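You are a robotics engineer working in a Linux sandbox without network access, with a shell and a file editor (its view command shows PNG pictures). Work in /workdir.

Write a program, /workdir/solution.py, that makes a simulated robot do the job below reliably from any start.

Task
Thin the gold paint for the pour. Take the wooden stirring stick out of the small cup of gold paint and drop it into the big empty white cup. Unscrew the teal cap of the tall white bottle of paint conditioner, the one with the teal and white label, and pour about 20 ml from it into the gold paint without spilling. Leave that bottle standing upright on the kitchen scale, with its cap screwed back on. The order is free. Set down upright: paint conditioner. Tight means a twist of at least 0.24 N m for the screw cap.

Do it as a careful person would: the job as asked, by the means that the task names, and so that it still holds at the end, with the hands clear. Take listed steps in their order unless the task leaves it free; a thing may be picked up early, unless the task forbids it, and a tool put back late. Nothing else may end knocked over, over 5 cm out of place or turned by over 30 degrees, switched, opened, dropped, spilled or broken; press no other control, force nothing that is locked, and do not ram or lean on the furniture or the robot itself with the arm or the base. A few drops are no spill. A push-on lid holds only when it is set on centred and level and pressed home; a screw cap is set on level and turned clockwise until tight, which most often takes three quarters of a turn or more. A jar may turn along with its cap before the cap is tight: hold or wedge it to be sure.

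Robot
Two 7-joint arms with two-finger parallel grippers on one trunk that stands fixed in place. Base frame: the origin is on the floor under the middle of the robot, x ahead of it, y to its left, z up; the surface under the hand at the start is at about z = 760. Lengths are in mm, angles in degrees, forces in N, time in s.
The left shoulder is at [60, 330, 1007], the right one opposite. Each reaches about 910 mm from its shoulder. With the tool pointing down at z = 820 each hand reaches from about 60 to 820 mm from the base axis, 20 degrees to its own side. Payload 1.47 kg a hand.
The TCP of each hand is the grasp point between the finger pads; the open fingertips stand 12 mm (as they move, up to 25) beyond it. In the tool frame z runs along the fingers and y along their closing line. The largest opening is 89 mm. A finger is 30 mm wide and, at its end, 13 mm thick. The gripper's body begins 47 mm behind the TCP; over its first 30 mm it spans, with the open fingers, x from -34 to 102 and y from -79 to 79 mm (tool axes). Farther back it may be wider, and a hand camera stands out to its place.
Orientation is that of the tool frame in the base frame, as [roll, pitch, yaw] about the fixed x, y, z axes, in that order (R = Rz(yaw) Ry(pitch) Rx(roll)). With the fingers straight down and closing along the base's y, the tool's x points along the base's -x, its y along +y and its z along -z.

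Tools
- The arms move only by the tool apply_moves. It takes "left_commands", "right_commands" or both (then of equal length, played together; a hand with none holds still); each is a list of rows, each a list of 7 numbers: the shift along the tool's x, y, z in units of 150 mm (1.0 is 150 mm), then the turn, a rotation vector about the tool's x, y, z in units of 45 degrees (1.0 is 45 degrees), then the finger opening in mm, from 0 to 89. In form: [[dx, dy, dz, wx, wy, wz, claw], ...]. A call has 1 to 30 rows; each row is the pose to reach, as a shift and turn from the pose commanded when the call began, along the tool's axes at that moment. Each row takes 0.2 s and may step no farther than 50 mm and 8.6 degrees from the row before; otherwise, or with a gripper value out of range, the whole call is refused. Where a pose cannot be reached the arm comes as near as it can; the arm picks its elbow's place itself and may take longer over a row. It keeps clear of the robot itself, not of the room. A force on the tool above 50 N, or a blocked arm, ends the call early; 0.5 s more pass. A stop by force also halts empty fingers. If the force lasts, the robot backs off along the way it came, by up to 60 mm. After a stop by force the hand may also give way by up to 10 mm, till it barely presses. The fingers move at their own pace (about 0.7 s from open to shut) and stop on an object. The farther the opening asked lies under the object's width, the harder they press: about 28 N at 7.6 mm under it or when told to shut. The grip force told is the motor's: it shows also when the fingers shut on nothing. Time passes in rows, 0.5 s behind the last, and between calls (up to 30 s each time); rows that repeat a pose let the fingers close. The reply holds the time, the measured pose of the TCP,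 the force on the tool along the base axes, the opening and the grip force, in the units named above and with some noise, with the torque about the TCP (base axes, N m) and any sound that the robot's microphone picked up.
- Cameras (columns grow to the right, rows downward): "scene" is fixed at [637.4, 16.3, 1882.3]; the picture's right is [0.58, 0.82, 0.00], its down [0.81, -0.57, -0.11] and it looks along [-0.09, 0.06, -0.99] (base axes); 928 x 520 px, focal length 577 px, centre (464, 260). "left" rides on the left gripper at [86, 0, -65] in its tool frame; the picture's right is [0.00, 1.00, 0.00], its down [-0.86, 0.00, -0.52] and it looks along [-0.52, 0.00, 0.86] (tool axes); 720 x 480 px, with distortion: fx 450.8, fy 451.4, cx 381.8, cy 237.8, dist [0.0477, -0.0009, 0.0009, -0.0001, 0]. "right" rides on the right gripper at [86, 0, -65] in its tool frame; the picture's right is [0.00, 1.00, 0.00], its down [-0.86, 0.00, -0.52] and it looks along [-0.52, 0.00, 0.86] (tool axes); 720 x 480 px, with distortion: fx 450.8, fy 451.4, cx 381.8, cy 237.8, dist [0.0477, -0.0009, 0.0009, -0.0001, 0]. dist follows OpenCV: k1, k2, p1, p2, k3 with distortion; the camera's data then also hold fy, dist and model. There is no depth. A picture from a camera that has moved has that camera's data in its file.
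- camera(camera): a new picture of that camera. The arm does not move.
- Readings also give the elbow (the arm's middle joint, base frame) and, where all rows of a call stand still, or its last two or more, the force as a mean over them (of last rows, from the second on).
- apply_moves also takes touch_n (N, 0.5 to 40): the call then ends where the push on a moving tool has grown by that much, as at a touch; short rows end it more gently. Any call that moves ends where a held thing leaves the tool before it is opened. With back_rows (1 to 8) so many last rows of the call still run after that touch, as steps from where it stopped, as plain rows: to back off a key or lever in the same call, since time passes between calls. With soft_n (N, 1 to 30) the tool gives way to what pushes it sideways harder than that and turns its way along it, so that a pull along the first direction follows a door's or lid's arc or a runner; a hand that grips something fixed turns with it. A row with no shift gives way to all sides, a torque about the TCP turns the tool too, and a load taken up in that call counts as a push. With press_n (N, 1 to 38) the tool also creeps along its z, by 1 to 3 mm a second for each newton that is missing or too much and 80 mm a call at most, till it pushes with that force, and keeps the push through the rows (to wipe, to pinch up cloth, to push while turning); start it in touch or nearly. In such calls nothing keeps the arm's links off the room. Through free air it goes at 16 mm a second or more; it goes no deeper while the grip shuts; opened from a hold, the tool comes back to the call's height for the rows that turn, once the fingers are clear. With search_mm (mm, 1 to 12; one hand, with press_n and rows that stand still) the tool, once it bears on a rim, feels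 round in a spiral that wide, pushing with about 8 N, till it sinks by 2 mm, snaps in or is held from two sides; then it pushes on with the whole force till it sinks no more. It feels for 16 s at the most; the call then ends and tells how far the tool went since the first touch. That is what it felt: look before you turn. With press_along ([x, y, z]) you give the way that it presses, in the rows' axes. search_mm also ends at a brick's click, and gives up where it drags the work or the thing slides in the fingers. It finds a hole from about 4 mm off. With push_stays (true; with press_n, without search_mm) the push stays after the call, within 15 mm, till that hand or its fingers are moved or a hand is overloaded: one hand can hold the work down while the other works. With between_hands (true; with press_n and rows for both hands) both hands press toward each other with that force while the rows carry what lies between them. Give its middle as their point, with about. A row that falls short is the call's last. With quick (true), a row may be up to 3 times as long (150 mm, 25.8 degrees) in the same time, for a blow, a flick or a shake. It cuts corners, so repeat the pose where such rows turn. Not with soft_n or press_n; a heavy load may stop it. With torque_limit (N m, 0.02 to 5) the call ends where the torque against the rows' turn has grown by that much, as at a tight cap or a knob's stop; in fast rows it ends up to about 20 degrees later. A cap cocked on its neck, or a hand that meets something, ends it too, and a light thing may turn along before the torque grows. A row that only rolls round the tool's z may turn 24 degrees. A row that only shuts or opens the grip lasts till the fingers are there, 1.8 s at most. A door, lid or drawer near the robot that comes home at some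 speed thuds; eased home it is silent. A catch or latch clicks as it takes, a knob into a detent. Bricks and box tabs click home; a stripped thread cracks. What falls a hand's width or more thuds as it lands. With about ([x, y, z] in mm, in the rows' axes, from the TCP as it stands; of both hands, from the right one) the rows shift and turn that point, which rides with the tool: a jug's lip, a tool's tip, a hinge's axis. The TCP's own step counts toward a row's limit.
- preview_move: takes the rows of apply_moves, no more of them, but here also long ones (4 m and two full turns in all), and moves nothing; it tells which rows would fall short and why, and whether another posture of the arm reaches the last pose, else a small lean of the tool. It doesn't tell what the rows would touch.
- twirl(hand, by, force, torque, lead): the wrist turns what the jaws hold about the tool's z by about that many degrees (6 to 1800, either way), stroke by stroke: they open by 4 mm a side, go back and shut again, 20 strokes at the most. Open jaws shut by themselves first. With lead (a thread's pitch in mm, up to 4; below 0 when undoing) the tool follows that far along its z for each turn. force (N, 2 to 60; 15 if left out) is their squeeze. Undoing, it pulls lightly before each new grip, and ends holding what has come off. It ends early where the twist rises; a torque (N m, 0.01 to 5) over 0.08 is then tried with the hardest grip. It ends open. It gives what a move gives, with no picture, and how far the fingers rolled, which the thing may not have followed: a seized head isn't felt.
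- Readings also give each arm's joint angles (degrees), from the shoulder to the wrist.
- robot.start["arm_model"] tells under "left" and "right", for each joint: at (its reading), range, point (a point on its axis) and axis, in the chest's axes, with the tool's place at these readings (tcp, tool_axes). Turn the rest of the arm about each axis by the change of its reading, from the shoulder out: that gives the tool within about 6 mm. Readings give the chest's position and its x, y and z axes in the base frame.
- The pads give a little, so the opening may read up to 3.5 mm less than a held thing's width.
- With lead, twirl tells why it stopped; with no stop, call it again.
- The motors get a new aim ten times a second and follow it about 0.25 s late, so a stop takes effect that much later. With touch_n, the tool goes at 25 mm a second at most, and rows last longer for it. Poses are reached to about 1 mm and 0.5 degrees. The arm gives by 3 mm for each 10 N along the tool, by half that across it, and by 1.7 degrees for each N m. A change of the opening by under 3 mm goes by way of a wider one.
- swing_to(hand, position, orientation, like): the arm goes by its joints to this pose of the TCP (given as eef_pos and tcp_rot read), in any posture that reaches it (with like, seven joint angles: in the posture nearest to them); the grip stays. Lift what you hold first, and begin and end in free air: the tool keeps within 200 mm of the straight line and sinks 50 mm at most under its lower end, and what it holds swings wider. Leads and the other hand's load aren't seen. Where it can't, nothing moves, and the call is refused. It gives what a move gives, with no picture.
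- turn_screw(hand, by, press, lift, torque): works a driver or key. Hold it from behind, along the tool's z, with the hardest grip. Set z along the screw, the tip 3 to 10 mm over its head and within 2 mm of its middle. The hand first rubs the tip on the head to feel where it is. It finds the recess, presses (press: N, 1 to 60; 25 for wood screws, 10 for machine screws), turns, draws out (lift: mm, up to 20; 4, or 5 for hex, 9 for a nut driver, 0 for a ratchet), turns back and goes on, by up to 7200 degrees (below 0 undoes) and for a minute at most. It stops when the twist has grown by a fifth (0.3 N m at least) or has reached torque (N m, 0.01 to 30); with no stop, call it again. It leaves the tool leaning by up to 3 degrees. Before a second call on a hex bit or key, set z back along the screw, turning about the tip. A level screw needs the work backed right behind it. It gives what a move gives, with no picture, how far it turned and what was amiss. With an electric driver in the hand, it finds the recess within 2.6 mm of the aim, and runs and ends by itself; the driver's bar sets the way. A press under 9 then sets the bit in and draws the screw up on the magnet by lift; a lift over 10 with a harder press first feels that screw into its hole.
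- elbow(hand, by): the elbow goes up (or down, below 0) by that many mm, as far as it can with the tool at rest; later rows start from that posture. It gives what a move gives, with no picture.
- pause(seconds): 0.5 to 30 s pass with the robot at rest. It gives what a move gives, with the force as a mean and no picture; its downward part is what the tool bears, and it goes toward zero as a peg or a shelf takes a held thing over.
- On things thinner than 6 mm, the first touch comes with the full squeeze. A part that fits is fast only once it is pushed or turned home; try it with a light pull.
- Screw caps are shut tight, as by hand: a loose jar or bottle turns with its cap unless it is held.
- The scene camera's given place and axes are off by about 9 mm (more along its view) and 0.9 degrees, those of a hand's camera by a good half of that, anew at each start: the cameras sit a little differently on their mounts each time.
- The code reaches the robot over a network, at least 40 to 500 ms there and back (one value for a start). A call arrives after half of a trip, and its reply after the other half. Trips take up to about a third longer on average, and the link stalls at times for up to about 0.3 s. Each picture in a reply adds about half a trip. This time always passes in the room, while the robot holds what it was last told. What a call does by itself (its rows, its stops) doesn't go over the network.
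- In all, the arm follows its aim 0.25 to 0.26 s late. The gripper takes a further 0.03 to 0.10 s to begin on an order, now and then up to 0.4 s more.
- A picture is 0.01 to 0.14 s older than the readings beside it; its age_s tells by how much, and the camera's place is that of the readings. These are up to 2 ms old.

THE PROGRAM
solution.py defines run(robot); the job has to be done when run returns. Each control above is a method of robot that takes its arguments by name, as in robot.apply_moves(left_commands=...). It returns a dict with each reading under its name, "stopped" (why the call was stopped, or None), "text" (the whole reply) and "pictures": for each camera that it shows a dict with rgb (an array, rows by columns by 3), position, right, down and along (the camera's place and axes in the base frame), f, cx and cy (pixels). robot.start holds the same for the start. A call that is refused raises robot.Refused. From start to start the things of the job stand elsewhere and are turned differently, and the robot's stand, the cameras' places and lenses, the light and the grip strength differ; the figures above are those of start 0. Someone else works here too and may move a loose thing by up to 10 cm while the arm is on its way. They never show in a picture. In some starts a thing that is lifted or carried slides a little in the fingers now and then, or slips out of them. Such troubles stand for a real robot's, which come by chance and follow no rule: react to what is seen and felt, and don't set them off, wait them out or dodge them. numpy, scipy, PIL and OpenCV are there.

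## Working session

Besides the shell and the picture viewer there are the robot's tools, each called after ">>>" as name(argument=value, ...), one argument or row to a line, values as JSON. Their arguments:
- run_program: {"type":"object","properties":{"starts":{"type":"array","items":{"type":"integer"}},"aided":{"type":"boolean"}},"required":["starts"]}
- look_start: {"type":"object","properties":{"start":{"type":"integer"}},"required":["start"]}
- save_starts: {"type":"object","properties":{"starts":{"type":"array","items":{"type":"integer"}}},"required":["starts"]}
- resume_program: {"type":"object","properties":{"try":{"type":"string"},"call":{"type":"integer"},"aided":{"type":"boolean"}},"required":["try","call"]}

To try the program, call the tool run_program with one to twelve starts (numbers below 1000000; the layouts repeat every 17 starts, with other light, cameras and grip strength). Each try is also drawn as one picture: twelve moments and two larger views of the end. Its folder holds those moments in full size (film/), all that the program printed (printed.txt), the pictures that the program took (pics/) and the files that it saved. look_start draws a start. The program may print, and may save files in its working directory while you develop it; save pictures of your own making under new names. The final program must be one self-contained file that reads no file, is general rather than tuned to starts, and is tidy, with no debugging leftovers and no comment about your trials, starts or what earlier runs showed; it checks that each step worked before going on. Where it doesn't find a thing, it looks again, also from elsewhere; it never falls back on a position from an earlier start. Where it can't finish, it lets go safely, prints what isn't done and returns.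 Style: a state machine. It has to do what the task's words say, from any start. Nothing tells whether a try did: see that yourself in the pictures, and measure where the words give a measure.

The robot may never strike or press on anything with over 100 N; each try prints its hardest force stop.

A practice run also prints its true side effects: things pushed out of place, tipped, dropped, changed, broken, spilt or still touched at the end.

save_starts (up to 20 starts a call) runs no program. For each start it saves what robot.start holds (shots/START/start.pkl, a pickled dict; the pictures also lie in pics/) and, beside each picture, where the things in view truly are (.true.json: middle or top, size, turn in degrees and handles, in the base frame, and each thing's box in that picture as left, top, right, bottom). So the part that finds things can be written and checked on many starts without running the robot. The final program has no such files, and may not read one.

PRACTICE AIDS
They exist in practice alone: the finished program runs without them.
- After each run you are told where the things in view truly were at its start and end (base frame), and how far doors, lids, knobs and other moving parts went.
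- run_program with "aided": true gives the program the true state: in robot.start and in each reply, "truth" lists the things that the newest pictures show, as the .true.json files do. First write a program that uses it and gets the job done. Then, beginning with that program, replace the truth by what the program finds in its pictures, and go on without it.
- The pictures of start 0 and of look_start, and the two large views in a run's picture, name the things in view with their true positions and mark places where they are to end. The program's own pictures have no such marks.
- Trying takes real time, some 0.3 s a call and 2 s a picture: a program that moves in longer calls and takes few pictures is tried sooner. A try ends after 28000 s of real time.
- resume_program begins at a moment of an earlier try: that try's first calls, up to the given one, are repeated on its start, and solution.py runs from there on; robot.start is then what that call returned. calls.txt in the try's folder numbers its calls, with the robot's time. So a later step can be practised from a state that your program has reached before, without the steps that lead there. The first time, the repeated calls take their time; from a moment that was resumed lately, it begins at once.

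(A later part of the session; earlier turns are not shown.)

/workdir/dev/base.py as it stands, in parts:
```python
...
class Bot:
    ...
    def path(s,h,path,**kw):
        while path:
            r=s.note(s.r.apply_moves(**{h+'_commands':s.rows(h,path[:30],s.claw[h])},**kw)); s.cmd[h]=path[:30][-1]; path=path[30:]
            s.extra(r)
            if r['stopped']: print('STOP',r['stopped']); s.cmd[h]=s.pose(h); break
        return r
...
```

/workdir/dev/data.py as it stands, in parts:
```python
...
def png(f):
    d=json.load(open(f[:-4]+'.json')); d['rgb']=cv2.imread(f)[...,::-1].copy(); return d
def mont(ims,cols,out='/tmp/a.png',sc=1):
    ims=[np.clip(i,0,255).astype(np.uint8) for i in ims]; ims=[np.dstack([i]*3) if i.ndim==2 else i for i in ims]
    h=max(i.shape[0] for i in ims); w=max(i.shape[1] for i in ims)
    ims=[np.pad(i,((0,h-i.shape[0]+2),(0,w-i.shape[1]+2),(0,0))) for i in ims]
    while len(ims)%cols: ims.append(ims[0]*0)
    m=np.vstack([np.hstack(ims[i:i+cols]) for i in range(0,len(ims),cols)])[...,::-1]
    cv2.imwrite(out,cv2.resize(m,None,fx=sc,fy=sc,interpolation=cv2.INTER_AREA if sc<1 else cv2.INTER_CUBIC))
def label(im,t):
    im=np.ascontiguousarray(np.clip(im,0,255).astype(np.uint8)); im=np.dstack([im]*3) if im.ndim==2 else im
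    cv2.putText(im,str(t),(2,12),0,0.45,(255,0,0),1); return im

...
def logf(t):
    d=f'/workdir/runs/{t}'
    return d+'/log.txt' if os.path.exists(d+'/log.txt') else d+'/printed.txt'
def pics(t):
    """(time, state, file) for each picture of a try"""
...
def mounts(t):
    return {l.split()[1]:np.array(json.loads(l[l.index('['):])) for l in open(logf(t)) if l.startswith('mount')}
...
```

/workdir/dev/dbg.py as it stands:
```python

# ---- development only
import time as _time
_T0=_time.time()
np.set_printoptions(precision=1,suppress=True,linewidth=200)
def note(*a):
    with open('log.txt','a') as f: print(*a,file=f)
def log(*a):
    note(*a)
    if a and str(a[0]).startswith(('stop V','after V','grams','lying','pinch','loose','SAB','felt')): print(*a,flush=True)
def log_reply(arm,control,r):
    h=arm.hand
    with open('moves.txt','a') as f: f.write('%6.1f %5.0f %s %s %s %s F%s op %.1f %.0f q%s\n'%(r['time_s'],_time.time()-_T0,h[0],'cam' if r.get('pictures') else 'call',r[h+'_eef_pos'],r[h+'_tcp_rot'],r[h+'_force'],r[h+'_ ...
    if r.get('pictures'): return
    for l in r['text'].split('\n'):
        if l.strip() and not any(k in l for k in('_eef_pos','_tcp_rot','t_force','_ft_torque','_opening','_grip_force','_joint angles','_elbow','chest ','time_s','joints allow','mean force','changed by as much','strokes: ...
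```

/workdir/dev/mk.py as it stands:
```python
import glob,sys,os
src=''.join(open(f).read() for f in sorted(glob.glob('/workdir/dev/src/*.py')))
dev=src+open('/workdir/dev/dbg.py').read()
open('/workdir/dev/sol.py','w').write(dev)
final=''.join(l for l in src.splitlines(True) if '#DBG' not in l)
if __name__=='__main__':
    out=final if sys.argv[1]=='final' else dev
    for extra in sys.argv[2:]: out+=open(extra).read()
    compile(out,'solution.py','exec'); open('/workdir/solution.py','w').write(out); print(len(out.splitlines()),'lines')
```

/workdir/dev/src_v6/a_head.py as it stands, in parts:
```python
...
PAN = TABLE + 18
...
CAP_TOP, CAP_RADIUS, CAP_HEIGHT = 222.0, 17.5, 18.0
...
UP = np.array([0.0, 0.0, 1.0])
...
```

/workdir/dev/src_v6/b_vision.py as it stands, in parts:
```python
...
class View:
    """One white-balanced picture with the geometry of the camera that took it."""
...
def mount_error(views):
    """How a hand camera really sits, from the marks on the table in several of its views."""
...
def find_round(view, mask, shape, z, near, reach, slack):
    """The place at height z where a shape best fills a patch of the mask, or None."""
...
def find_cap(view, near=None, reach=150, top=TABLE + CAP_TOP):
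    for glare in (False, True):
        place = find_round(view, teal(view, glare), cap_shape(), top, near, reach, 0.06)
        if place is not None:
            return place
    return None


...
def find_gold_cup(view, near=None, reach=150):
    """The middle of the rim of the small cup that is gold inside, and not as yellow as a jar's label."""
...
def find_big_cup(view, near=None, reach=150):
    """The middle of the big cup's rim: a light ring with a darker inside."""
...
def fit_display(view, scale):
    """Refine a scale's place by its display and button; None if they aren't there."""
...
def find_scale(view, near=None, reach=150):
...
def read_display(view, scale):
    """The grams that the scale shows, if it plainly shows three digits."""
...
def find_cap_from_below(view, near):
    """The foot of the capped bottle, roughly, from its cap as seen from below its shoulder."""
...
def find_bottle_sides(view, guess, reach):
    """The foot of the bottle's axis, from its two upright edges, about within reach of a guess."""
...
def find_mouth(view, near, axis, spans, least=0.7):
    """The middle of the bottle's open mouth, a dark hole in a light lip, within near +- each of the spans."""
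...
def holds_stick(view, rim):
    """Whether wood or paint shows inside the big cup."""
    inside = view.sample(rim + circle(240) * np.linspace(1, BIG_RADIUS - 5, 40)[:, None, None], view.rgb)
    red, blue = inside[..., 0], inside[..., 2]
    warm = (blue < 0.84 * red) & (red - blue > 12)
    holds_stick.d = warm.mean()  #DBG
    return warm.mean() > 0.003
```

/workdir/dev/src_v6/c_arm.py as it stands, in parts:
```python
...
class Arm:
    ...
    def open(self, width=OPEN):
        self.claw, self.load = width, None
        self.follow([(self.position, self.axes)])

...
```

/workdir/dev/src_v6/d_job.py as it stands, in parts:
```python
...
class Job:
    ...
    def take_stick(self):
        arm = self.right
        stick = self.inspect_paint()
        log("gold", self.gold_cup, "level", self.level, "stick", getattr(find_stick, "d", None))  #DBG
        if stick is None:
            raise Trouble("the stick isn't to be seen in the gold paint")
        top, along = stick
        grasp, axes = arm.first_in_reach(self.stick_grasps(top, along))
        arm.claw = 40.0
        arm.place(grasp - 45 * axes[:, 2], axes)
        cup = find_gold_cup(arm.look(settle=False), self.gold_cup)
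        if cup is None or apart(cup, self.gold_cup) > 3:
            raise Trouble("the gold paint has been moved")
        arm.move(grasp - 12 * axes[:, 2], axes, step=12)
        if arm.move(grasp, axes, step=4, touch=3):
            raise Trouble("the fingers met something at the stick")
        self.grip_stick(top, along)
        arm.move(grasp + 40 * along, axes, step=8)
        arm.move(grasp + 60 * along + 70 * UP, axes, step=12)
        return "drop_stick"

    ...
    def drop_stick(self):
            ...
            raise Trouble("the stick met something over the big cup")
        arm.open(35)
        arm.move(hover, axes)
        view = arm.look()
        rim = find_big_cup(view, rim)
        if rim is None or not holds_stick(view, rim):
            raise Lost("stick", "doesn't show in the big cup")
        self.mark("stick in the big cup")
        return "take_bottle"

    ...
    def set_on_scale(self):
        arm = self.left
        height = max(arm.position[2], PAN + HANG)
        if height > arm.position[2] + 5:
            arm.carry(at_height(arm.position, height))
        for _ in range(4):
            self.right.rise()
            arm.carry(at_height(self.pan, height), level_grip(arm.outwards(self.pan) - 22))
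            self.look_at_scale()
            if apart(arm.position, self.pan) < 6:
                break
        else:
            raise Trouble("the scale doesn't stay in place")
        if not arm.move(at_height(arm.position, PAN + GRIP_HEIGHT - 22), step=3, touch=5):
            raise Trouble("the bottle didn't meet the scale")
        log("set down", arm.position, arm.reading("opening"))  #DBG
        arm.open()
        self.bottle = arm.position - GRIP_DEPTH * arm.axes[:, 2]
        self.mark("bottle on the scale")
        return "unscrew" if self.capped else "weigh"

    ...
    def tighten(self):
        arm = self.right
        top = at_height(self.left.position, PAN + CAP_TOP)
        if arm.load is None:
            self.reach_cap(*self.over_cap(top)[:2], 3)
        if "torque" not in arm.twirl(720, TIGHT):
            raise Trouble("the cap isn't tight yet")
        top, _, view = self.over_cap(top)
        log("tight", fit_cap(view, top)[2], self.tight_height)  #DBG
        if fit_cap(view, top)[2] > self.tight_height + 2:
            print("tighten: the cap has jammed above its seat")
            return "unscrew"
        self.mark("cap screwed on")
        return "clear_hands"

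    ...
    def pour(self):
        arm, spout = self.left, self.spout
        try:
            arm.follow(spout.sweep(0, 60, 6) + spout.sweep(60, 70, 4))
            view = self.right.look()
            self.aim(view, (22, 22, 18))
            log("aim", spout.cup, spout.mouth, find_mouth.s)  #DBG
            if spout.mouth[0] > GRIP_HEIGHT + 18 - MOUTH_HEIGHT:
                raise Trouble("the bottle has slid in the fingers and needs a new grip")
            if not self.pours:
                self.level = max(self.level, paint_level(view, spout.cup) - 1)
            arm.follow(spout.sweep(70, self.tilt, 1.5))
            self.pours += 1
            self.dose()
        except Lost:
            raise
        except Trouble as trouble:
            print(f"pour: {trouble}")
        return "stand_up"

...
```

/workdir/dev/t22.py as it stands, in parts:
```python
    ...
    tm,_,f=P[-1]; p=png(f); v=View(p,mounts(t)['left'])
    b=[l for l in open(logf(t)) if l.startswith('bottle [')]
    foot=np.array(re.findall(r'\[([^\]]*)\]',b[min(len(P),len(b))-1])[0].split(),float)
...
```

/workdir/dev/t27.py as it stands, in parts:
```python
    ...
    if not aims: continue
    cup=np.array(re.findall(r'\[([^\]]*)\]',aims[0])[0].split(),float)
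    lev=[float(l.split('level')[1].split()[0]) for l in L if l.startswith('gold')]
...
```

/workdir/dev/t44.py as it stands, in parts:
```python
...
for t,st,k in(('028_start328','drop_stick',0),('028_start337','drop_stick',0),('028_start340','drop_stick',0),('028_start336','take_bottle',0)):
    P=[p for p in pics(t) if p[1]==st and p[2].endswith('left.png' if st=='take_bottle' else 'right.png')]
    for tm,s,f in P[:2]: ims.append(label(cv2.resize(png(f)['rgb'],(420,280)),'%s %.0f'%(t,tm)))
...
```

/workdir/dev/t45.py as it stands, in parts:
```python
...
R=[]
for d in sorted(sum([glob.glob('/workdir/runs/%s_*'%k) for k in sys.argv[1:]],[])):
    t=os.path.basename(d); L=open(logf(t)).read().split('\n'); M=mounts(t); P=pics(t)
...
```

View /workdir/runs/029_start354/film.png

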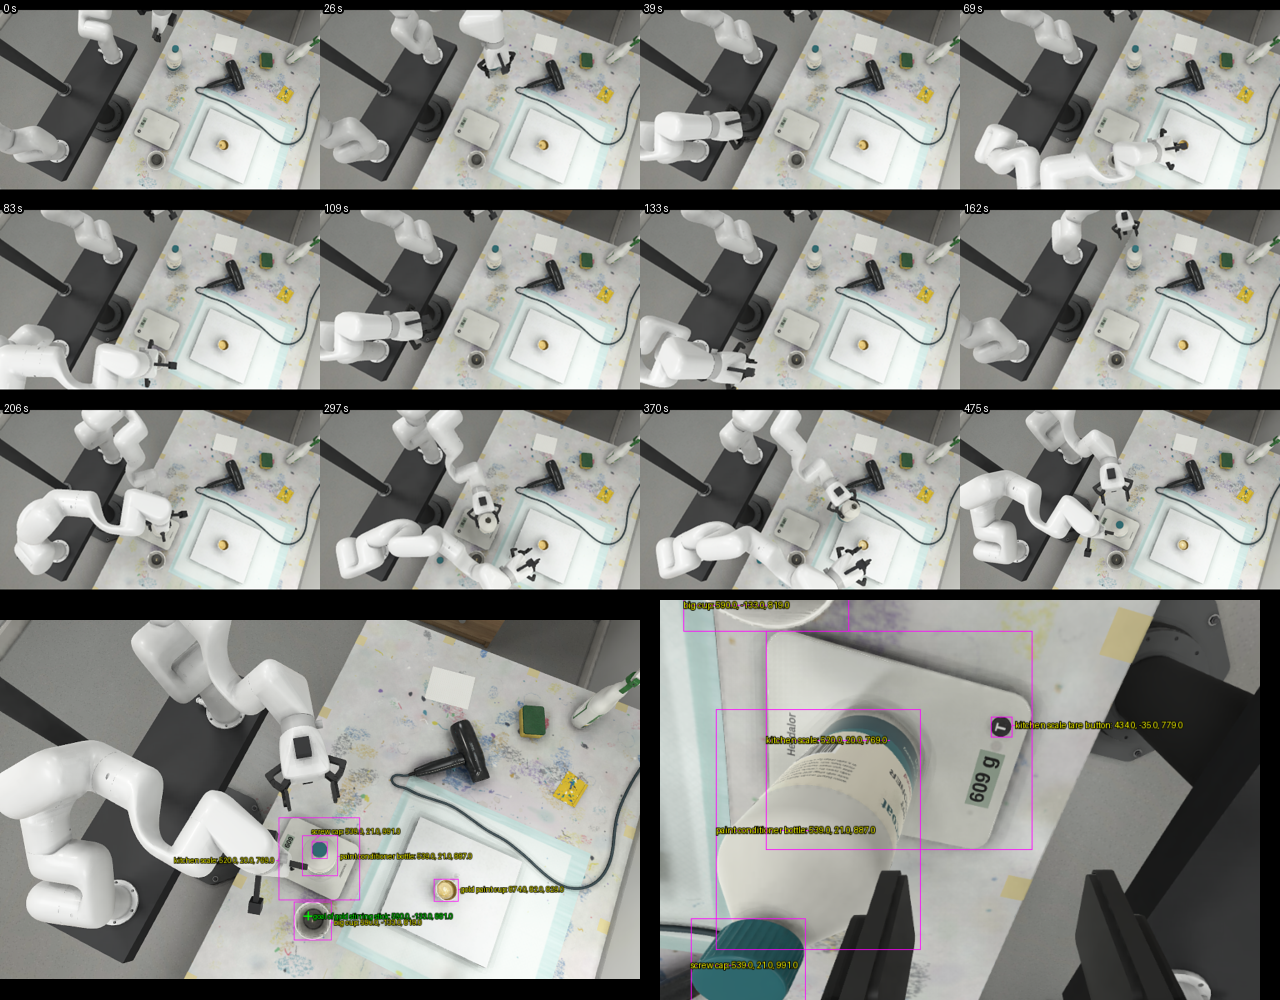

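>>> run_program(
  starts=[400,401,402,403,404,405,406,407,408,409,410,411],
)

```text
start 400: the program ran to its end; ended at 544 s after 304 calls; force stops 0; side effects: none; picture: runs/030_start400/film.png
truly, at the start (base frame, mm): gold stirring stick middle [810.0, 72.0, 852.0], turned -145.0 degrees; big cup middle [428.0, -185.0, 819.0], turned 82.0 degrees; paint conditioner bottle middle [403.0, 320.0, 869.0], turned -78.0 degrees; gold paint cup middle [824.0, 82.0, 829.0], turned -90.0 degrees; kitchen scale pan top [488.0, 20.0, 778.0], turned -90.0 degrees; screw cap middle [403.0, 320.0, 973.0], turned -78.0 degrees; kitchen scale tare button middle [384.0, -35.0, 779.0], slid to -0.0 (shut 0.0, open 2.0); kitchen scale middle [470.0, 20.0, 769.0], turned -90.0 degrees
truly, at the end (base frame, mm): gold stirring stick middle [444.0, -177.0, 818.0], turned 33.0 degrees; big cup middle [428.0, -185.0, 819.0], turned 82.0 degrees; paint conditioner bottle middle [490.0, 21.0, 887.0], turned -74.0 degrees; gold paint cup middle [825.0, 82.0, 829.0], turned -90.0 degrees; screw cap middle [490.0, 21.0, 991.0], turned -69.0 degrees; kitchen scale tare button middle [384.0, -35.0, 779.0], slid to -0.0 (shut 0.0, open 2.0); kitchen scale middle [470.0, 20.0, 769.0], turned -90.0 degrees
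truly, parts that move: kitchen scale tare button slides from 0 (shut) to 2 (open) mm: -0 at the start, -0 to -0 on the way, -0 at the end; gold paint flip lid turns from 0 (shut) to 150 (open) degrees: -0 at the start, -0 to -0 on the way, -0 at the end; hair dryer switch slides from 0 (shut) to 20 (open) mm: -0 at the start, -0 to -0 on the way, -0 at the end
carry_to_paint: the bottle slipped out of the fingers
Done, with 20 ml poured.

start 401: the program ran to its end; ended at 458 s after 262 calls; force stops 0; side effects: none; picture: runs/030_start401/film.png
truly, at the start (base frame, mm): gold stirring stick middle [810.0, 22.0, 852.0], turned -145.0 degrees; big cup middle [470.0, -286.0, 819.0], turned -24.0 degrees; paint conditioner bottle middle [417.0, 395.0, 869.0], turned 119.0 degrees; gold paint cup middle [824.0, 32.0, 829.0], turned -90.0 degrees; kitchen scale pan top [488.0, -30.0, 778.0], turned -90.0 degrees; screw cap middle [417.0, 395.0, 973.0], turned 119.0 degrees; kitchen scale tare button middle [384.0, -85.0, 779.0], slid to -0.0 (shut 0.0, open 2.0); kitchen scale middle [470.0, -30.0, 769.0], turned -90.0 degrees
truly, at the end (base frame, mm): gold stirring stick middle [488.0, -286.0, 817.0], turned 6.0 degrees; big cup middle [470.0, -286.0, 819.0], turned -23.0 degrees; paint conditioner bottle middle [484.0, -25.0, 887.0], turned 104.0 degrees; gold paint cup middle [824.0, 31.0, 829.0], turned -90.0 degrees; screw cap middle [484.0, -25.0, 991.0], turned 108.0 degrees; kitchen scale tare button middle [384.0, -85.0, 779.0], slid to -0.0 (shut 0.0, open 2.0); kitchen scale middle [470.0, -30.0, 769.0], turned -90.0 degrees
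truly, parts that move: kitchen scale tare button slides from 0 (shut) to 2 (open) mm: -0 at the start, -0 to -0 on the way, -0 at the end; gold paint flip lid turns from 0 (shut) to 150 (open) degrees: -0 at the start, -0 to -0 on the way, -0 at the end; hair dryer switch slides from 0 (shut) to 20 (open) mm: -0 at the start, -0 to -0 on the way, -0 at the end
Done, with 20 ml poured.

start 402: the program ran to its end; ended at 433 s after 250 calls; force stops 0; side effects: none; picture: runs/030_start402/film.png
truly, at the start (base frame, mm): gold stirring stick middle [860.0, -28.0, 852.0], turned -145.0 degrees; big cup middle [628.0, -464.0, 819.0], turned -109.0 degrees; paint conditioner bottle middle [415.0, 273.0, 869.0], turned 79.0 degrees; gold paint cup middle [874.0, -18.0, 829.0], turned -90.0 degrees; kitchen scale pan top [538.0, -80.0, 778.0], turned -90.0 degrees; screw cap middle [415.0, 273.0, 973.0], turned 79.0 degrees; kitchen scale tare button middle [434.0, -135.0, 779.0], slid to -0.0 (shut 0.0, open 2.0)
truly, at the end (base frame, mm): gold stirring stick middle [608.0, -462.0, 818.0], turned 165.0 degrees; big cup middle [628.0, -464.0, 819.0], turned -109.0 degrees; paint conditioner bottle middle [538.0, -80.0, 887.0], turned 91.0 degrees; gold paint cup middle [874.0, -18.0, 829.0], turned -90.0 degrees; screw cap middle [538.0, -80.0, 991.0], turned -89.0 degrees; kitchen scale tare button middle [434.0, -135.0, 779.0], slid to -0.0 (shut 0.0, open 2.0); kitchen scale middle [520.0, -80.0, 769.0], turned -90.0 degrees
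truly, parts that move: kitchen scale tare button slides from 0 (shut) to 2 (open) mm: -0 at the start, -0 to -0 on the way, -0 at the end; gold paint flip lid turns from 0 (shut) to 150 (open) degrees: -0 at the start, -0 to -0 on the way, -0 at the end; hair dryer switch slides from 0 (shut) to 20 (open) mm: -0 at the start, -0 to -0 on the way, -0 at the end
Done, with 19 ml poured.

start 403: the program ran to its end; ended at 499 s after 253 calls; force stops 0; side effects: none; picture: runs/030_start403/film.png
truly, at the start (base frame, mm): gold stirring stick middle [860.0, 22.0, 852.0], turned -145.0 degrees; big cup middle [484.0, -251.0, 819.0], turned -134.0 degrees; paint conditioner bottle middle [545.0, 171.0, 869.0], turned 127.0 degrees; gold paint cup middle [874.0, 32.0, 829.0], turned -90.0 degrees; kitchen scale pan top [538.0, -30.0, 778.0], turned -90.0 degrees; screw cap middle [545.0, 171.0, 973.0], turned 127.0 degrees; kitchen scale tare button middle [434.0, -85.0, 779.0], slid to -0.0 (shut 0.0, open 2.0)
truly, at the end (base frame, mm): gold stirring stick middle [464.0, -254.0, 818.0], turned -171.0 degrees; big cup middle [484.0, -251.0, 819.0], turned -134.0 degrees; paint conditioner bottle middle [539.0, -28.0, 887.0], turned 150.0 degrees; gold paint cup middle [874.0, 32.0, 829.0], turned -90.0 degrees; screw cap middle [539.0, -28.0, 991.0], turned 150.0 degrees; kitchen scale tare button middle [434.0, -85.0, 779.0], slid to -0.0 (shut 0.0, open 2.0); kitchen scale middle [520.0, -30.0, 769.0], turned -90.0 degrees
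truly, parts that move: kitchen scale tare button slides from 0 (shut) to 2 (open) mm: -0 at the start, -0 to -0 on the way, -0 at the end; gold paint flip lid turns from 0 (shut) to 150 (open) degrees: -0 at the start, -0 to -0 on the way, -0 at the end; hair dryer switch slides from 0 (shut) to 20 (open) mm: -0 at the start, -0 to -0 on the way, -0 at the end
Done, with 21 ml poured.

start 404: the program ran to its end; ended at 393 s after 263 calls; force stops 0; side effects: none; picture: runs/030_start404/film.png
truly, at the start (base frame, mm): gold stirring stick middle [810.0, -28.0, 852.0], turned -145.0 degrees; big cup middle [442.0, -358.0, 819.0], turned 25.0 degrees; paint conditioner bottle middle [378.0, 172.0, 869.0], turned -148.0 degrees; gold paint cup middle [824.0, -18.0, 829.0], turned -90.0 degrees; kitchen scale pan top [488.0, -80.0, 778.0], turned -90.0 degrees; screw cap middle [378.0, 172.0, 973.0], turned -148.0 degrees; kitchen scale tare button middle [384.0, -135.0, 779.0], slid to -0.0 (shut 0.0, open 2.0); kitchen scale middle [470.0, -80.0, 769.0], turned -90.0 degrees
truly, at the end (base frame, mm): gold stirring stick middle [421.0, -358.0, 818.0], turned 178.0 degrees; big cup middle [442.0, -358.0, 819.0], turned 25.0 degrees; paint conditioner bottle middle [487.0, -82.0, 887.0], turned -123.0 degrees; gold paint cup middle [824.0, -18.0, 829.0], turned -90.0 degrees; kitchen scale middle [470.0, -80.0, 769.0], turned -90.0 degrees; kitchen scale tare button middle [384.0, -135.0, 779.0], slid to -0.0 (shut 0.0, open 2.0); small cup middle [615.0, -575.0, 789.0], turned -90.0 degrees
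truly, parts that move: kitchen scale tare button slides from 0 (shut) to 2 (open) mm: -0 at the start, -0 to -0 on the way, -0 at the end; gold paint flip lid turns from 0 (shut) to 150 (open) degrees: -0 at the start, -0 to -0 on the way, -0 at the end; hair dryer switch slides from 0 (shut) to 20 (open) mm: -0 at the start, -0 to -0 on the way, -0 at the end
screw_on: the bottle's mouth isn't to be seen
screw_on: the bottle's mouth isn't to be seen
screw_on: the bottle's mouth isn't to be seen
screw_on: the bottle's mouth isn't to be seen
screw_on: the bottle's mouth isn't to be seen
Giving up at the step 'screw_on'.
Not done: cap screwed on.

start 405: the program ran to its end; ended at 534 s after 252 calls; force stops 0; side effects: none; picture: runs/030_start405/film.png
truly, at the start (base frame, mm): gold stirring stick middle [860.0, 72.0, 852.0], turned -145.0 degrees; big cup middle [590.0, -133.0, 819.0], turned -103.0 degrees; paint conditioner bottle middle [443.0, 420.0, 869.0], turned -79.0 degrees; gold paint cup middle [874.0, 82.0, 829.0], turned -90.0 degrees; kitchen scale pan top [538.0, 20.0, 778.0], turned -90.0 degrees; screw cap middle [443.0, 420.0, 973.0], turned -79.0 degrees; small cup middle [665.0, -475.0, 789.0], turned -90.0 degrees; small cup middle [700.0, -560.0, 789.0], turned -90.0 degrees
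truly, at the end (base frame, mm): gold stirring stick middle [574.0, -141.0, 817.0], turned -162.0 degrees; big cup middle [590.0, -133.0, 819.0], turned -103.0 degrees; paint conditioner bottle middle [538.0, 21.0, 887.0], turned -82.0 degrees; gold paint cup middle [874.0, 82.0, 829.0], turned -90.0 degrees; screw cap middle [538.0, 21.0, 991.0], turned -82.0 degrees; kitchen scale tare button middle [434.0, -35.0, 779.0], slid to -0.0 (shut 0.0, open 2.0); kitchen scale middle [520.0, 20.0, 769.0], turned -90.0 degrees
truly, parts that move: kitchen scale tare button slides from 0 (shut) to 2 (open) mm: -0 at the start, -0 to -0 on the way, -0 at the end; gold paint flip lid turns from 0 (shut) to 150 (open) degrees: -0 at the start, -0 to -0 on the way, -0 at the end; hair dryer switch slides from 0 (shut) to 20 (open) mm: -0 at the start, -0 to -0 on the way, -0 at the end
Done, with 21 ml poured.

start 406: the program ran to its end; ended at 441 s after 265 calls; force stops 0; side effects: none; picture: runs/030_start406/film.png
truly, at the start (base frame, mm): gold stirring stick middle [860.0, 73.0, 852.0], turned -145.0 degrees; big cup middle [502.0, -198.0, 819.0], turned 81.0 degrees; paint conditioner bottle middle [403.0, 189.0, 869.0], turned 26.0 degrees; gold paint cup middle [874.0, 82.0, 829.0], turned -90.0 degrees; kitchen scale pan top [538.0, 20.0, 778.0], turned -90.0 degrees; screw cap middle [403.0, 189.0, 973.0], turned 26.0 degrees; kitchen scale tare button middle [434.0, -35.0, 779.0], slid to -0.0 (shut 0.0, open 2.0); kitchen scale middle [520.0, 20.0, 769.0], turned -90.0 degrees
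truly, at the end (base frame, mm): gold stirring stick middle [500.0, -199.0, 821.0], turned -1.0 degrees; big cup middle [502.0, -198.0, 819.0], turned 81.0 degrees; paint conditioner bottle middle [538.0, 21.0, 887.0], turned 49.0 degrees; gold paint cup middle [874.0, 81.0, 829.0], turned -90.0 degrees; screw cap middle [538.0, 21.0, 991.0], turned -144.0 degrees; kitchen scale tare button middle [434.0, -35.0, 779.0], slid to -0.0 (shut 0.0, open 2.0); kitchen scale middle [520.0, 20.0, 769.0], turned -90.0 degrees
truly, parts that move: kitchen scale tare button slides from 0 (shut) to 2 (open) mm: -0 at the start, -0 to -0 on the way, -0 at the end; gold paint flip lid turns from 0 (shut) to 150 (open) degrees: -0 at the start, -0 to -0 on the way, -0 at the end; hair dryer switch slides from 0 (shut) to 20 (open) mm: -0 at the start, -0 to -0 on the way, -0 at the end
set_on_scale: the bottle slipped out of the fingers
Done, with 19 ml poured.

start 407: the program ran to its end; ended at 478 s after 256 calls; force stops 0; side effects: none; picture: runs/030_start407/film.png
truly, at the start (base frame, mm): gold stirring stick middle [810.0, 22.0, 852.0], turned -145.0 degrees; big cup middle [480.0, -220.0, 819.0], turned -17.0 degrees; paint conditioner bottle middle [386.0, 250.0, 869.0], turned -62.0 degrees; gold paint cup middle [824.0, 32.0, 829.0], turned -90.0 degrees; kitchen scale pan top [488.0, -30.0, 778.0], turned -90.0 degrees; screw cap middle [386.0, 250.0, 973.0], turned -62.0 degrees; kitchen scale tare button middle [384.0, -85.0, 779.0], slid to -0.0 (shut 0.0, open 2.0); kitchen scale middle [470.0, -30.0, 769.0], turned -90.0 degrees
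truly, at the end (base frame, mm): gold stirring stick middle [498.0, -216.0, 818.0], turned 15.0 degrees; big cup middle [480.0, -220.0, 819.0], turned -17.0 degrees; paint conditioner bottle middle [488.0, -29.0, 887.0], turned -47.0 degrees; gold paint cup middle [824.0, 32.0, 829.0], turned -90.0 degrees; screw cap middle [488.0, -29.0, 991.0], turned -44.0 degrees; kitchen scale tare button middle [384.0, -85.0, 779.0], slid to -0.0 (shut 0.0, open 2.0); kitchen scale middle [470.0, -30.0, 769.0], turned -90.0 degrees
truly, parts that move: kitchen scale tare button slides from 0 (shut) to 2 (open) mm: -0 at the start, -0 to -0 on the way, -0 at the end; gold paint flip lid turns from 0 (shut) to 150 (open) degrees: -0 at the start, -0 to -0 on the way, -0 at the end; hair dryer switch slides from 0 (shut) to 20 (open) mm: -0 at the start, -0 to -0 on the way, -0 at the end
Done, with 20 ml poured.

start 408: the program ran to its end; ended at 411 s after 248 calls; force stops 0; side effects: none; picture: runs/030_start408/film.png
truly, at the start (base frame, mm): gold stirring stick middle [860.0, 72.0, 852.0], turned -145.0 degrees; big cup middle [385.0, -171.0, 819.0], turned 158.0 degrees; paint conditioner bottle middle [485.0, 176.0, 869.0], turned 9.0 degrees; gold paint cup middle [874.0, 82.0, 829.0], turned -90.0 degrees; kitchen scale pan top [538.0, 20.0, 778.0], turned -90.0 degrees; screw cap middle [485.0, 176.0, 973.0], turned 9.0 degrees; kitchen scale tare button middle [434.0, -35.0, 779.0], slid to -0.0 (shut 0.0, open 2.0)
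truly, at the end (base frame, mm): gold stirring stick middle [367.0, -181.0, 818.0], turned -154.0 degrees; big cup middle [385.0, -171.0, 819.0], turned 158.0 degrees; paint conditioner bottle middle [536.0, 20.0, 887.0], turned 45.0 degrees; gold paint cup middle [874.0, 82.0, 829.0], turned -90.0 degrees; screw cap middle [536.0, 20.0, 991.0], turned 44.0 degrees; kitchen scale tare button middle [434.0, -35.0, 779.0], slid to -0.0 (shut 0.0, open 2.0); kitchen scale middle [520.0, 20.0, 769.0], turned -90.0 degrees
truly, parts that move: kitchen scale tare button slides from 0 (shut) to 2 (open) mm: -0 at the start, -0 to -0 on the way, -0 at the end; gold paint flip lid turns from 0 (shut) to 150 (open) degrees: -0 at the start, -0 to -0 on the way, -0 at the end; hair dryer switch slides from 0 (shut) to 20 (open) mm: -0 at the start, -0 to -0 on the way, -0 at the end
Done, with 20 ml poured.

start 409: the program ran to its end; ended at 456 s after 258 calls; force stops 0; side effects: none; picture: runs/030_start409/film.png
truly, at the start (base frame, mm): gold stirring stick middle [810.0, 22.0, 852.0], turned -145.0 degrees; big cup middle [419.0, -191.0, 819.0], turned 103.0 degrees; paint conditioner bottle middle [375.0, 363.0, 869.0], turned 2.0 degrees; gold paint cup middle [824.0, 32.0, 829.0], turned -90.0 degrees; kitchen scale pan top [488.0, -30.0, 778.0], turned -90.0 degrees; screw cap middle [375.0, 363.0, 973.0], turned 2.0 degrees; kitchen scale tare button middle [384.0, -85.0, 779.0], slid to -0.0 (shut 0.0, open 2.0); kitchen scale middle [470.0, -30.0, 769.0], turned -90.0 degrees
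truly, at the end (base frame, mm): gold stirring stick middle [435.0, -183.0, 817.0], turned 22.0 degrees; big cup middle [419.0, -191.0, 819.0], turned 103.0 degrees; paint conditioner bottle middle [486.0, -25.0, 887.0], turned 7.0 degrees; gold paint cup middle [824.0, 32.0, 829.0], turned -90.0 degrees; screw cap middle [486.0, -25.0, 991.0], turned 9.0 degrees; kitchen scale tare button middle [384.0, -85.0, 779.0], slid to -0.0 (shut 0.0, open 2.0); kitchen scale middle [470.0, -30.0, 769.0], turned -90.0 degrees
truly, parts that move: kitchen scale tare button slides from 0 (shut) to 2 (open) mm: -0 at the start, -0 to -0 on the way, -0 at the end; gold paint flip lid turns from 0 (shut) to 150 (open) degrees: -0 at the start, -0 to -0 on the way, -0 at the end; hair dryer switch slides from 0 (shut) to 20 (open) mm: -0 at the start, -0 to -0 on the way, -0 at the end
Done, with 21 ml poured.

start 410: the program ran to its end; ended at 389 s after 251 calls; force stops 0; side effects: none; picture: runs/030_start410/film.png
truly, at the start (base frame, mm): gold stirring stick middle [810.0, 23.0, 852.0], turned -145.0 degrees; big cup middle [601.0, -331.0, 819.0], turned -11.0 degrees; paint conditioner bottle middle [429.0, 348.0, 869.0], turned 68.0 degrees; gold paint cup middle [824.0, 32.0, 829.0], turned -90.0 degrees; kitchen scale pan top [488.0, -30.0, 778.0], turned -90.0 degrees; screw cap middle [429.0, 348.0, 973.0], turned 68.0 degrees; kitchen scale tare button middle [384.0, -85.0, 779.0], slid to -0.0 (shut 0.0, open 2.0); kitchen scale middle [470.0, -30.0, 769.0], turned -90.0 degrees
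truly, at the end (base frame, mm): gold stirring stick middle [620.0, -332.0, 818.0], turned -1.0 degrees; big cup middle [601.0, -331.0, 819.0], turned -11.0 degrees; paint conditioner bottle middle [489.0, -29.0, 887.0], turned 69.0 degrees; gold paint cup middle [824.0, 32.0, 829.0], turned -90.0 degrees; screw cap middle [489.0, -29.0, 991.0], turned -112.0 degrees; kitchen scale tare button middle [384.0, -85.0, 779.0], slid to -0.0 (shut 0.0, open 2.0); kitchen scale middle [470.0, -30.0, 769.0], turned -90.0 degrees
truly, parts that move: kitchen scale tare button slides from 0 (shut) to 2 (open) mm: -0 at the start, -0 to -0 on the way, -0 at the end; gold paint flip lid turns from 0 (shut) to 150 (open) degrees: -0 at the start, -0 to -0 on the way, -0 at the end; hair dryer switch slides from 0 (shut) to 20 (open) mm: -0 at the start, -0 to -0 on the way, -0 at the end
Done, with 20 ml poured.

start 411: the program ran to its end; ended at 498 s after 254 calls; force stops 0; side effects: none; picture: runs/030_start411/film.png
truly, at the start (base frame, mm): gold stirring stick middle [760.0, 22.0, 852.0], turned -145.0 degrees; big cup middle [501.0, -423.0, 819.0], turned -117.0 degrees; paint conditioner bottle middle [412.0, 171.0, 869.0], turned 154.0 degrees; gold paint cup middle [774.0, 32.0, 829.0], turned -90.0 degrees; kitchen scale pan top [438.0, -30.0, 778.0], turned -90.0 degrees; screw cap middle [412.0, 171.0, 973.0], turned 154.0 degrees; kitchen scale tare button middle [334.0, -85.0, 779.0], slid to -0.0 (shut 0.0, open 2.0); kitchen scale middle [420.0, -30.0, 769.0], turned -90.0 degrees
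truly, at the end (base frame, mm): gold stirring stick middle [482.0, -420.0, 818.0], turned 163.0 degrees; big cup middle [501.0, -423.0, 819.0], turned -117.0 degrees; paint conditioner bottle middle [438.0, -28.0, 887.0], turned -173.0 degrees; gold paint cup middle [774.0, 32.0, 829.0], turned -90.0 degrees; screw cap middle [438.0, -28.0, 991.0], turned 174.0 degrees; kitchen scale tare button middle [334.0, -85.0, 779.0], slid to -0.0 (shut 0.0, open 2.0); kitchen scale middle [420.0, -30.0, 769.0], turned -90.0 degrees
truly, parts that move: kitchen scale tare button slides from 0 (shut) to 2 (open) mm: -0 at the start, -0 to -0 on the way, -0 at the end; gold paint flip lid turns from 0 (shut) to 150 (open) degrees: -0 at the start, -0 to -0 on the way, -0 at the end; hair dryer switch slides from 0 (shut) to 20 (open) mm: -0 at the start, -0 to -0 on the way, -0 at the end
Done, with 20 ml poured.
```

```bash
cd /workdir/dev; cat > t50.py <<'E'
from data import *
d='/workdir/runs/030_start404/pics/'
fs=sorted(glob.glob(d+'*_right.png')); print([os.path.basename(f)[:3] for f in fs])
mont([label(png(f)['rgb'],os.path.basename(f)) for f in (fs[-8],fs[-6],fs[-5],fs[-1])],2)
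E
python3 t50.py; tail -42 ../runs/030_start404/calls.txt | cut -c1-110 | head -24
```

```text
['000', '003', '007', '010', '032', '036', '039', '051', '058', '064', '106', '116', '118', '142', '144', '151', '154', '168', '176', '179', '181', '184', '186', '188', '190', '192', '194', '197', '199', '201', '203', '205', '207', '209', '212', '234', '240', '242', '248', '264', '268', '273', '277', '281']
222 342.8 s apply_moves
223 344.0 s pause
224 344.8 s apply_moves
225 346.6 s apply_moves
226 347.9 s apply_moves
227 349.1 s apply_moves
228 351.5 s apply_moves
229 353.5 s apply_moves
230 354.4 s apply_moves
231 355.6 s pause
232 355.7 s camera
233 356.8 s apply_moves
234 357.6 s apply_moves
235 358.7 s pause
236 358.9 s camera
237 359.9 s apply_moves
238 360.8 s apply_moves
239 361.9 s pause
240 362.0 s camera
241 363.1 s apply_moves
242 364.0 s apply_moves
243 365.2 s pause
244 365.4 s camera
245 366.4 s apply_moves
```

View /tmp/a.png

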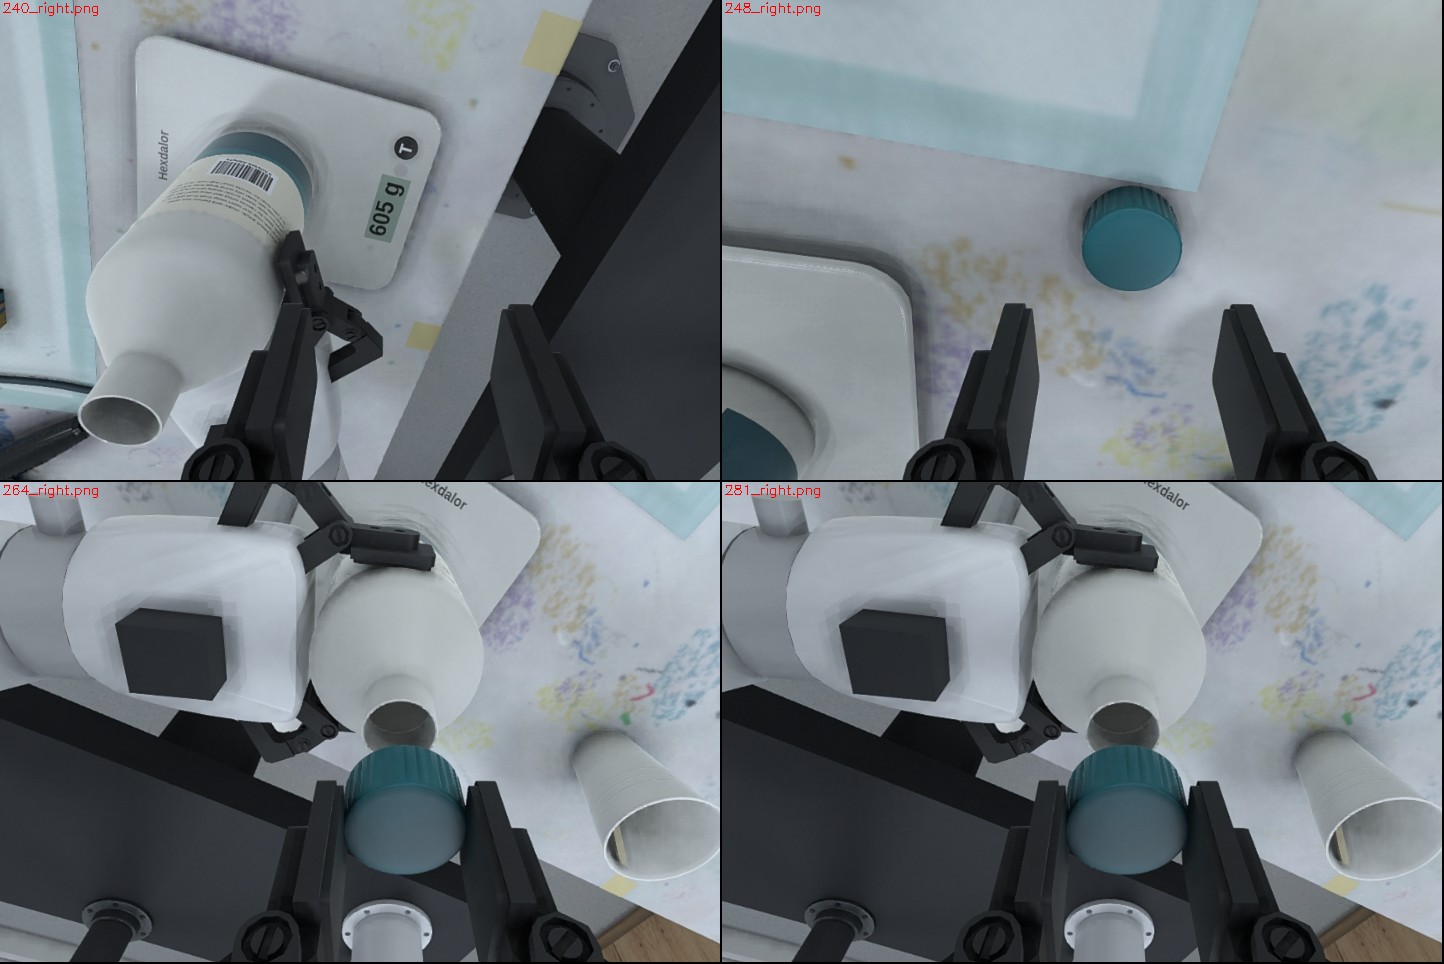

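```bash
cd /workdir/dev; cat > t51.py <<'E'
from data import *
import mk; from sol import *
def vec(l,k=0):
    return np.array(re.findall(r'\[([^\]]*)\]',l)[k].replace(',',' ').split(),float)
S={}
def add(n,v,t): S.setdefault(n,[]).append((round(float(v),3),t[:3]+':'+t[9:]))
ims=[]
for d in sorted(sum([glob.glob('/workdir/runs/%s_*'%k) for k in sys.argv[1:]],[])):
    t=os.path.basename(d); L=open(logf(t)).read().split('\n'); M=mounts(t); P=pics(t)
    if len(M)<2: continue
    V=lambda f: View(png(f),M.get(f.split('_')[-1][:-4],np.zeros(6)))
    for l in L:
        if l.startswith('mouth ['):
            add('mouth at screw_on >0.7',l.split(']')[1].split()[0],t)
        if l.startswith('aim ['): add('aim >0.6',l.split()[-1],t)
        if l.startswith('sip'): add('sip mouth >0.6',l.split()[-1],t)
        if l.startswith('gold [') and 'array' in l: add('stick miss <3',-float(l.split()[-1].strip(')')),t)
    big=[vec(l) for l in L if l.startswith('big cup [')]
    D=[f for tm,s,f in P if s=='drop_stick' and f.endswith('right.png')]
    if big and len(D)>1:
        for f,n in((D[-2],'big before >0.64'),(D[-1],'big after >0.64')):
            v=V(f); r=find_big_cup(v,big[-1]); add(n,find_big_cup.score.max(),t)
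        if r is not None: holds_stick(v,r); add('holds >0.003',holds_stick.d,t)
    g=[vec(l) for l in L if l.startswith('aim [')]
    for tm,s,f in P:
        if s=='stand_up' and g: find_gold_cup(V(f),g[-1],20); add('gold miss <0.09',-find_round.miss,t)
    W=[f for tm,s,f in P if s in('weigh','clear_hands') and f.endswith('right.png')]
    sd=[vec(l) for l in L if l.startswith('set down')]
    for f in W[::2][:4]:
        v=V(f); sc=find_scale(v,sd[-1]-[104,0,0],20)
        if sc is None: add('display >0.7',0,t); continue
        add('display >0.7',fit_display.score,t); read_display.d=[]; read_display(v,sc); add('digit >0.85',min(x[1] for x in read_display.d),t)
    b=[vec(l) for l in L if l.startswith('bottle [')]
    B=[f for tm,s,f in P if s=='take_bottle' and f.endswith('left.png')]
    if b:
        for f in B[-2:]:
            v=V(f); c=find_cap_from_below(v,b[0])
            if c is None: add('sides >0.4',-1,t); continue
            find_bottle_sides(v,c,12); add('sides >0.4',min(find_bottle_sides.d[2:]),t)
    c=[f for tm,s,f in P if s in('unscrew','tighten') and f.endswith('right.png')]
    for f in c[:2]:
        p=find_cap(V(f),sd[0],130,PAN+CAP_TOP); add('cap miss <0.06',-find_round.miss,t)
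for n,v in S.items(): v.sort(); print(n,len(v),'median',v[len(v)//2][0],v[:5])
E
python3 t51.py 019 022 026 027 028 029 2>&1 | cut -c1-220; grep -h "^mount right" ../runs/0[12]*/log.txt | tr -d '[],' | awk '{print $3,$4,$5,$6,$7,$8}' | python3 -c "
import sys,numpy as np; a=np.loadtxt(sys.stdin); print(np.percentile(a,[0,50,100],axis=0).round(1))"
cat > t52.py <<'E'
from data import *
import mk; from sol import *
d='/workdir/runs/030_start404/pics/'
m=mount_error([View(png(d+n+'_right.png')) for n in('000','003','007','010')]); print(m)
v=View(png(d+'264_right.png'),m); print(find_mouth(v,np.array([487,-82,997.]),UP,15*np.eye(3)[:2],0),find_mouth.s)
ims=[]
for t in sorted(glob.glob('/workdir/runs/02[89]*'))[:15]:
    f=[f for tm,s,f in pics(os.path.basename(t)) if s=='screw_on'][0]; ims.append(png(f)['rgb'][150:400,300:510])
mont([v.rgb[150:400,300:510]]+ims,8)
E
python3 t52.py
```

```text
stick miss <3 66 median -0.583 [(-1.038, '022:300'), (-1.011, '019:201'), (-1.009, '029:343'), (-0.984, '027:333'), (-0.799, '022:302')]
aim >0.6 63 median 0.985 [(0.977, '027:325'), (0.977, '028:341'), (0.979, '022:307'), (0.98, '028:327'), (0.981, '019:104')]
mouth at screw_on >0.7 62 median 0.969 [(0.714, '027:334'), (0.764, '022:310'), (0.768, '022:301'), (0.778, '022:311'), (0.832, '019:0')]
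big before >0.64 66 median 0.957 [(0.754, '022:305'), (0.876, '019:110'), (0.895, '027:332'), (0.911, '019:202'), (0.911, '022:311')]
big after >0.64 66 median 0.995 [(0.967, '022:305'), (0.974, '019:109'), (0.974, '029:349'), (0.975, '028:338'), (0.981, '027:335')]
holds >0.003 66 median 0.058 [(0.021, '022:305'), (0.027, '029:355'), (0.03, '027:335'), (0.034, '022:301'), (0.035, '026:321')]
gold miss <0.09 65 median -0.015 [(-0.018, '022:302'), (-0.018, '022:311'), (-0.018, '028:340'), (-0.017, '019:203'), (-0.017, '022:306')]
display >0.7 243 median 0.951 [(0.0, '019:104'), (0.0, '019:108'), (0.0, '019:203'), (0.0, '019:204'), (0.0, '022:301')]
digit >0.85 216 median 0.97 [(0.95, '022:302'), (0.95, '022:302'), (0.95, '022:302'), (0.95, '022:302'), (0.95, '022:310')]
sides >0.4 132 median 1.718 [(1.114, '028:339'), (1.161, '028:339'), (1.257, '022:309'), (1.271, '022:310'), (1.275, '019:0')]
cap miss <0.06 124 median -0.009 [(-0.015, '019:201'), (-0.014, '019:108'), (-0.014, '019:201'), (-0.014, '028:327'), (-0.014, '028:327')]
sip mouth >0.6 604 median 0.87 [(0.81, '027:333'), (0.81, '028:342'), (0.82, '026:312'), (0.82, '026:322'), (0.82, '026:322')]
[[ -6.7  -6.3 -15.3  -1.   -0.7  -0.8]
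 [  0.7   0.3   0.5   0.    0.   -0. ]
 [  8.4   7.7  10.6   0.8   0.6   0.9]]
[ -6.3  -2.  -10.3  -0.4  -0.1  -0.2]
[486.7 -80.9 997. ] 0.6857909
```

View /tmp/a.png

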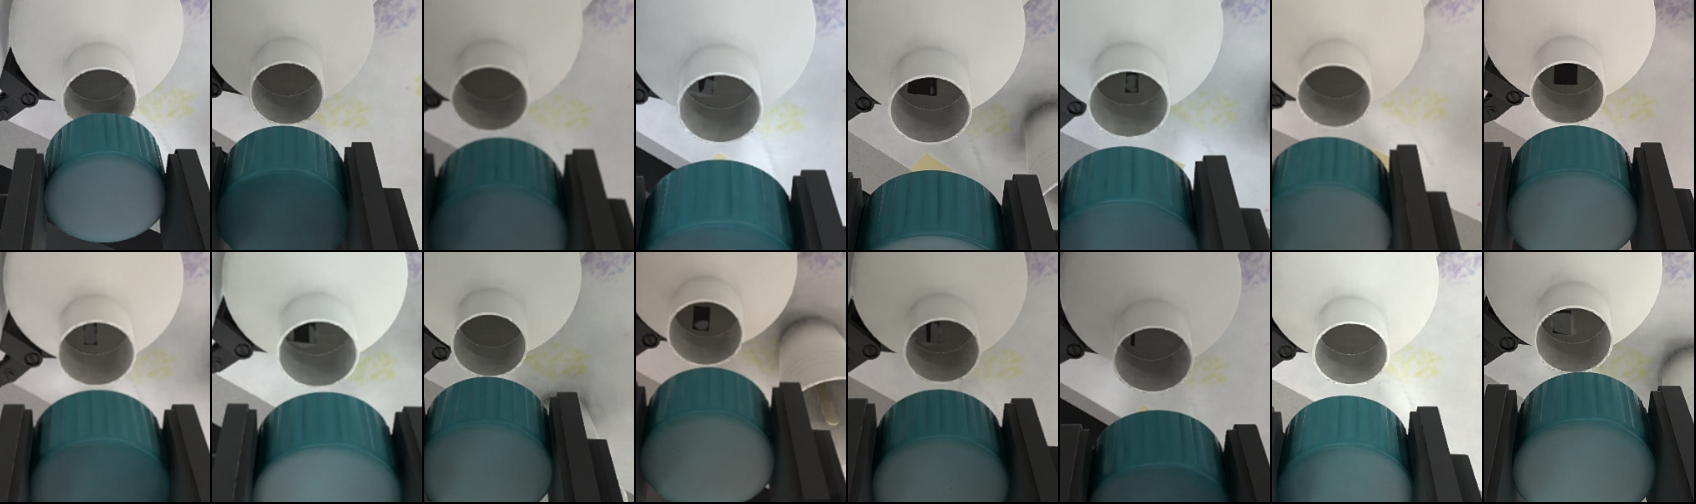

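```bash
cd /workdir/dev; cat > t53.py <<'E'
from data import *
import mk; from sol import *
def vec(l,k=0): return np.array(re.findall(r'\[([^\]]*)\]',l)[k].replace(',',' ').split(),float)
ims=[];n=0
for d in sorted(sum([glob.glob('/workdir/runs/%s_*'%k) for k in sys.argv[1:]],[])):
    t=os.path.basename(d); L=open(logf(t)).read().split('\n'); M=mounts(t); P=pics(t)
    sd=[vec(l) for l in L if l.startswith('set down')]
    for f in [f for tm,s,f in P if s in('weigh','clear_hands') and f.endswith('right.png')][::2][:4]:
        v=View(png(f),M['right']); n+=1
        if find_scale(v,sd[-1]-[104,0,0],20) is None:
            r=fit_display(v,np.append((sd[-1]-[104,0,0])[:2],0)); s1=fit_display.score
            w=find_scale(v,sd[-1]-[104,0,0]); print(t,os.path.basename(f),r,round(s1,2),w); ims.append(cv2.resize(v.rgb,(300,200)))
print(n); mont(ims[:12],6)
E
python3 t53.py 022 026
```

```text
022_start301 150_right.png [433.9 -30.4  -0.2] 0.95 None
022_start301 294_right.png [433.9 -30.3  -0.2] 0.94 None
022_start305 165_right.png [383.6 -30.4  -0.1] 0.94 None
022_start305 311_right.png None 0.22 None
022_start306 146_right.png [434.1  19.1  -0.1] 0.96 None
026_start312 141_right.png [384.8 -29.2   0.1] 0.95 None
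026_start314 143_right.png [383.7  20.1  -0.1] 0.95 None
026_start314 278_right.png [383.8  20.2  -0.1] 0.94 None
026_start321 139_right.png [434.8  20.3  -0.2] 0.96 None
026_start322 148_right.png [383.6 -29.7  -0.1] 0.94 None
95
```

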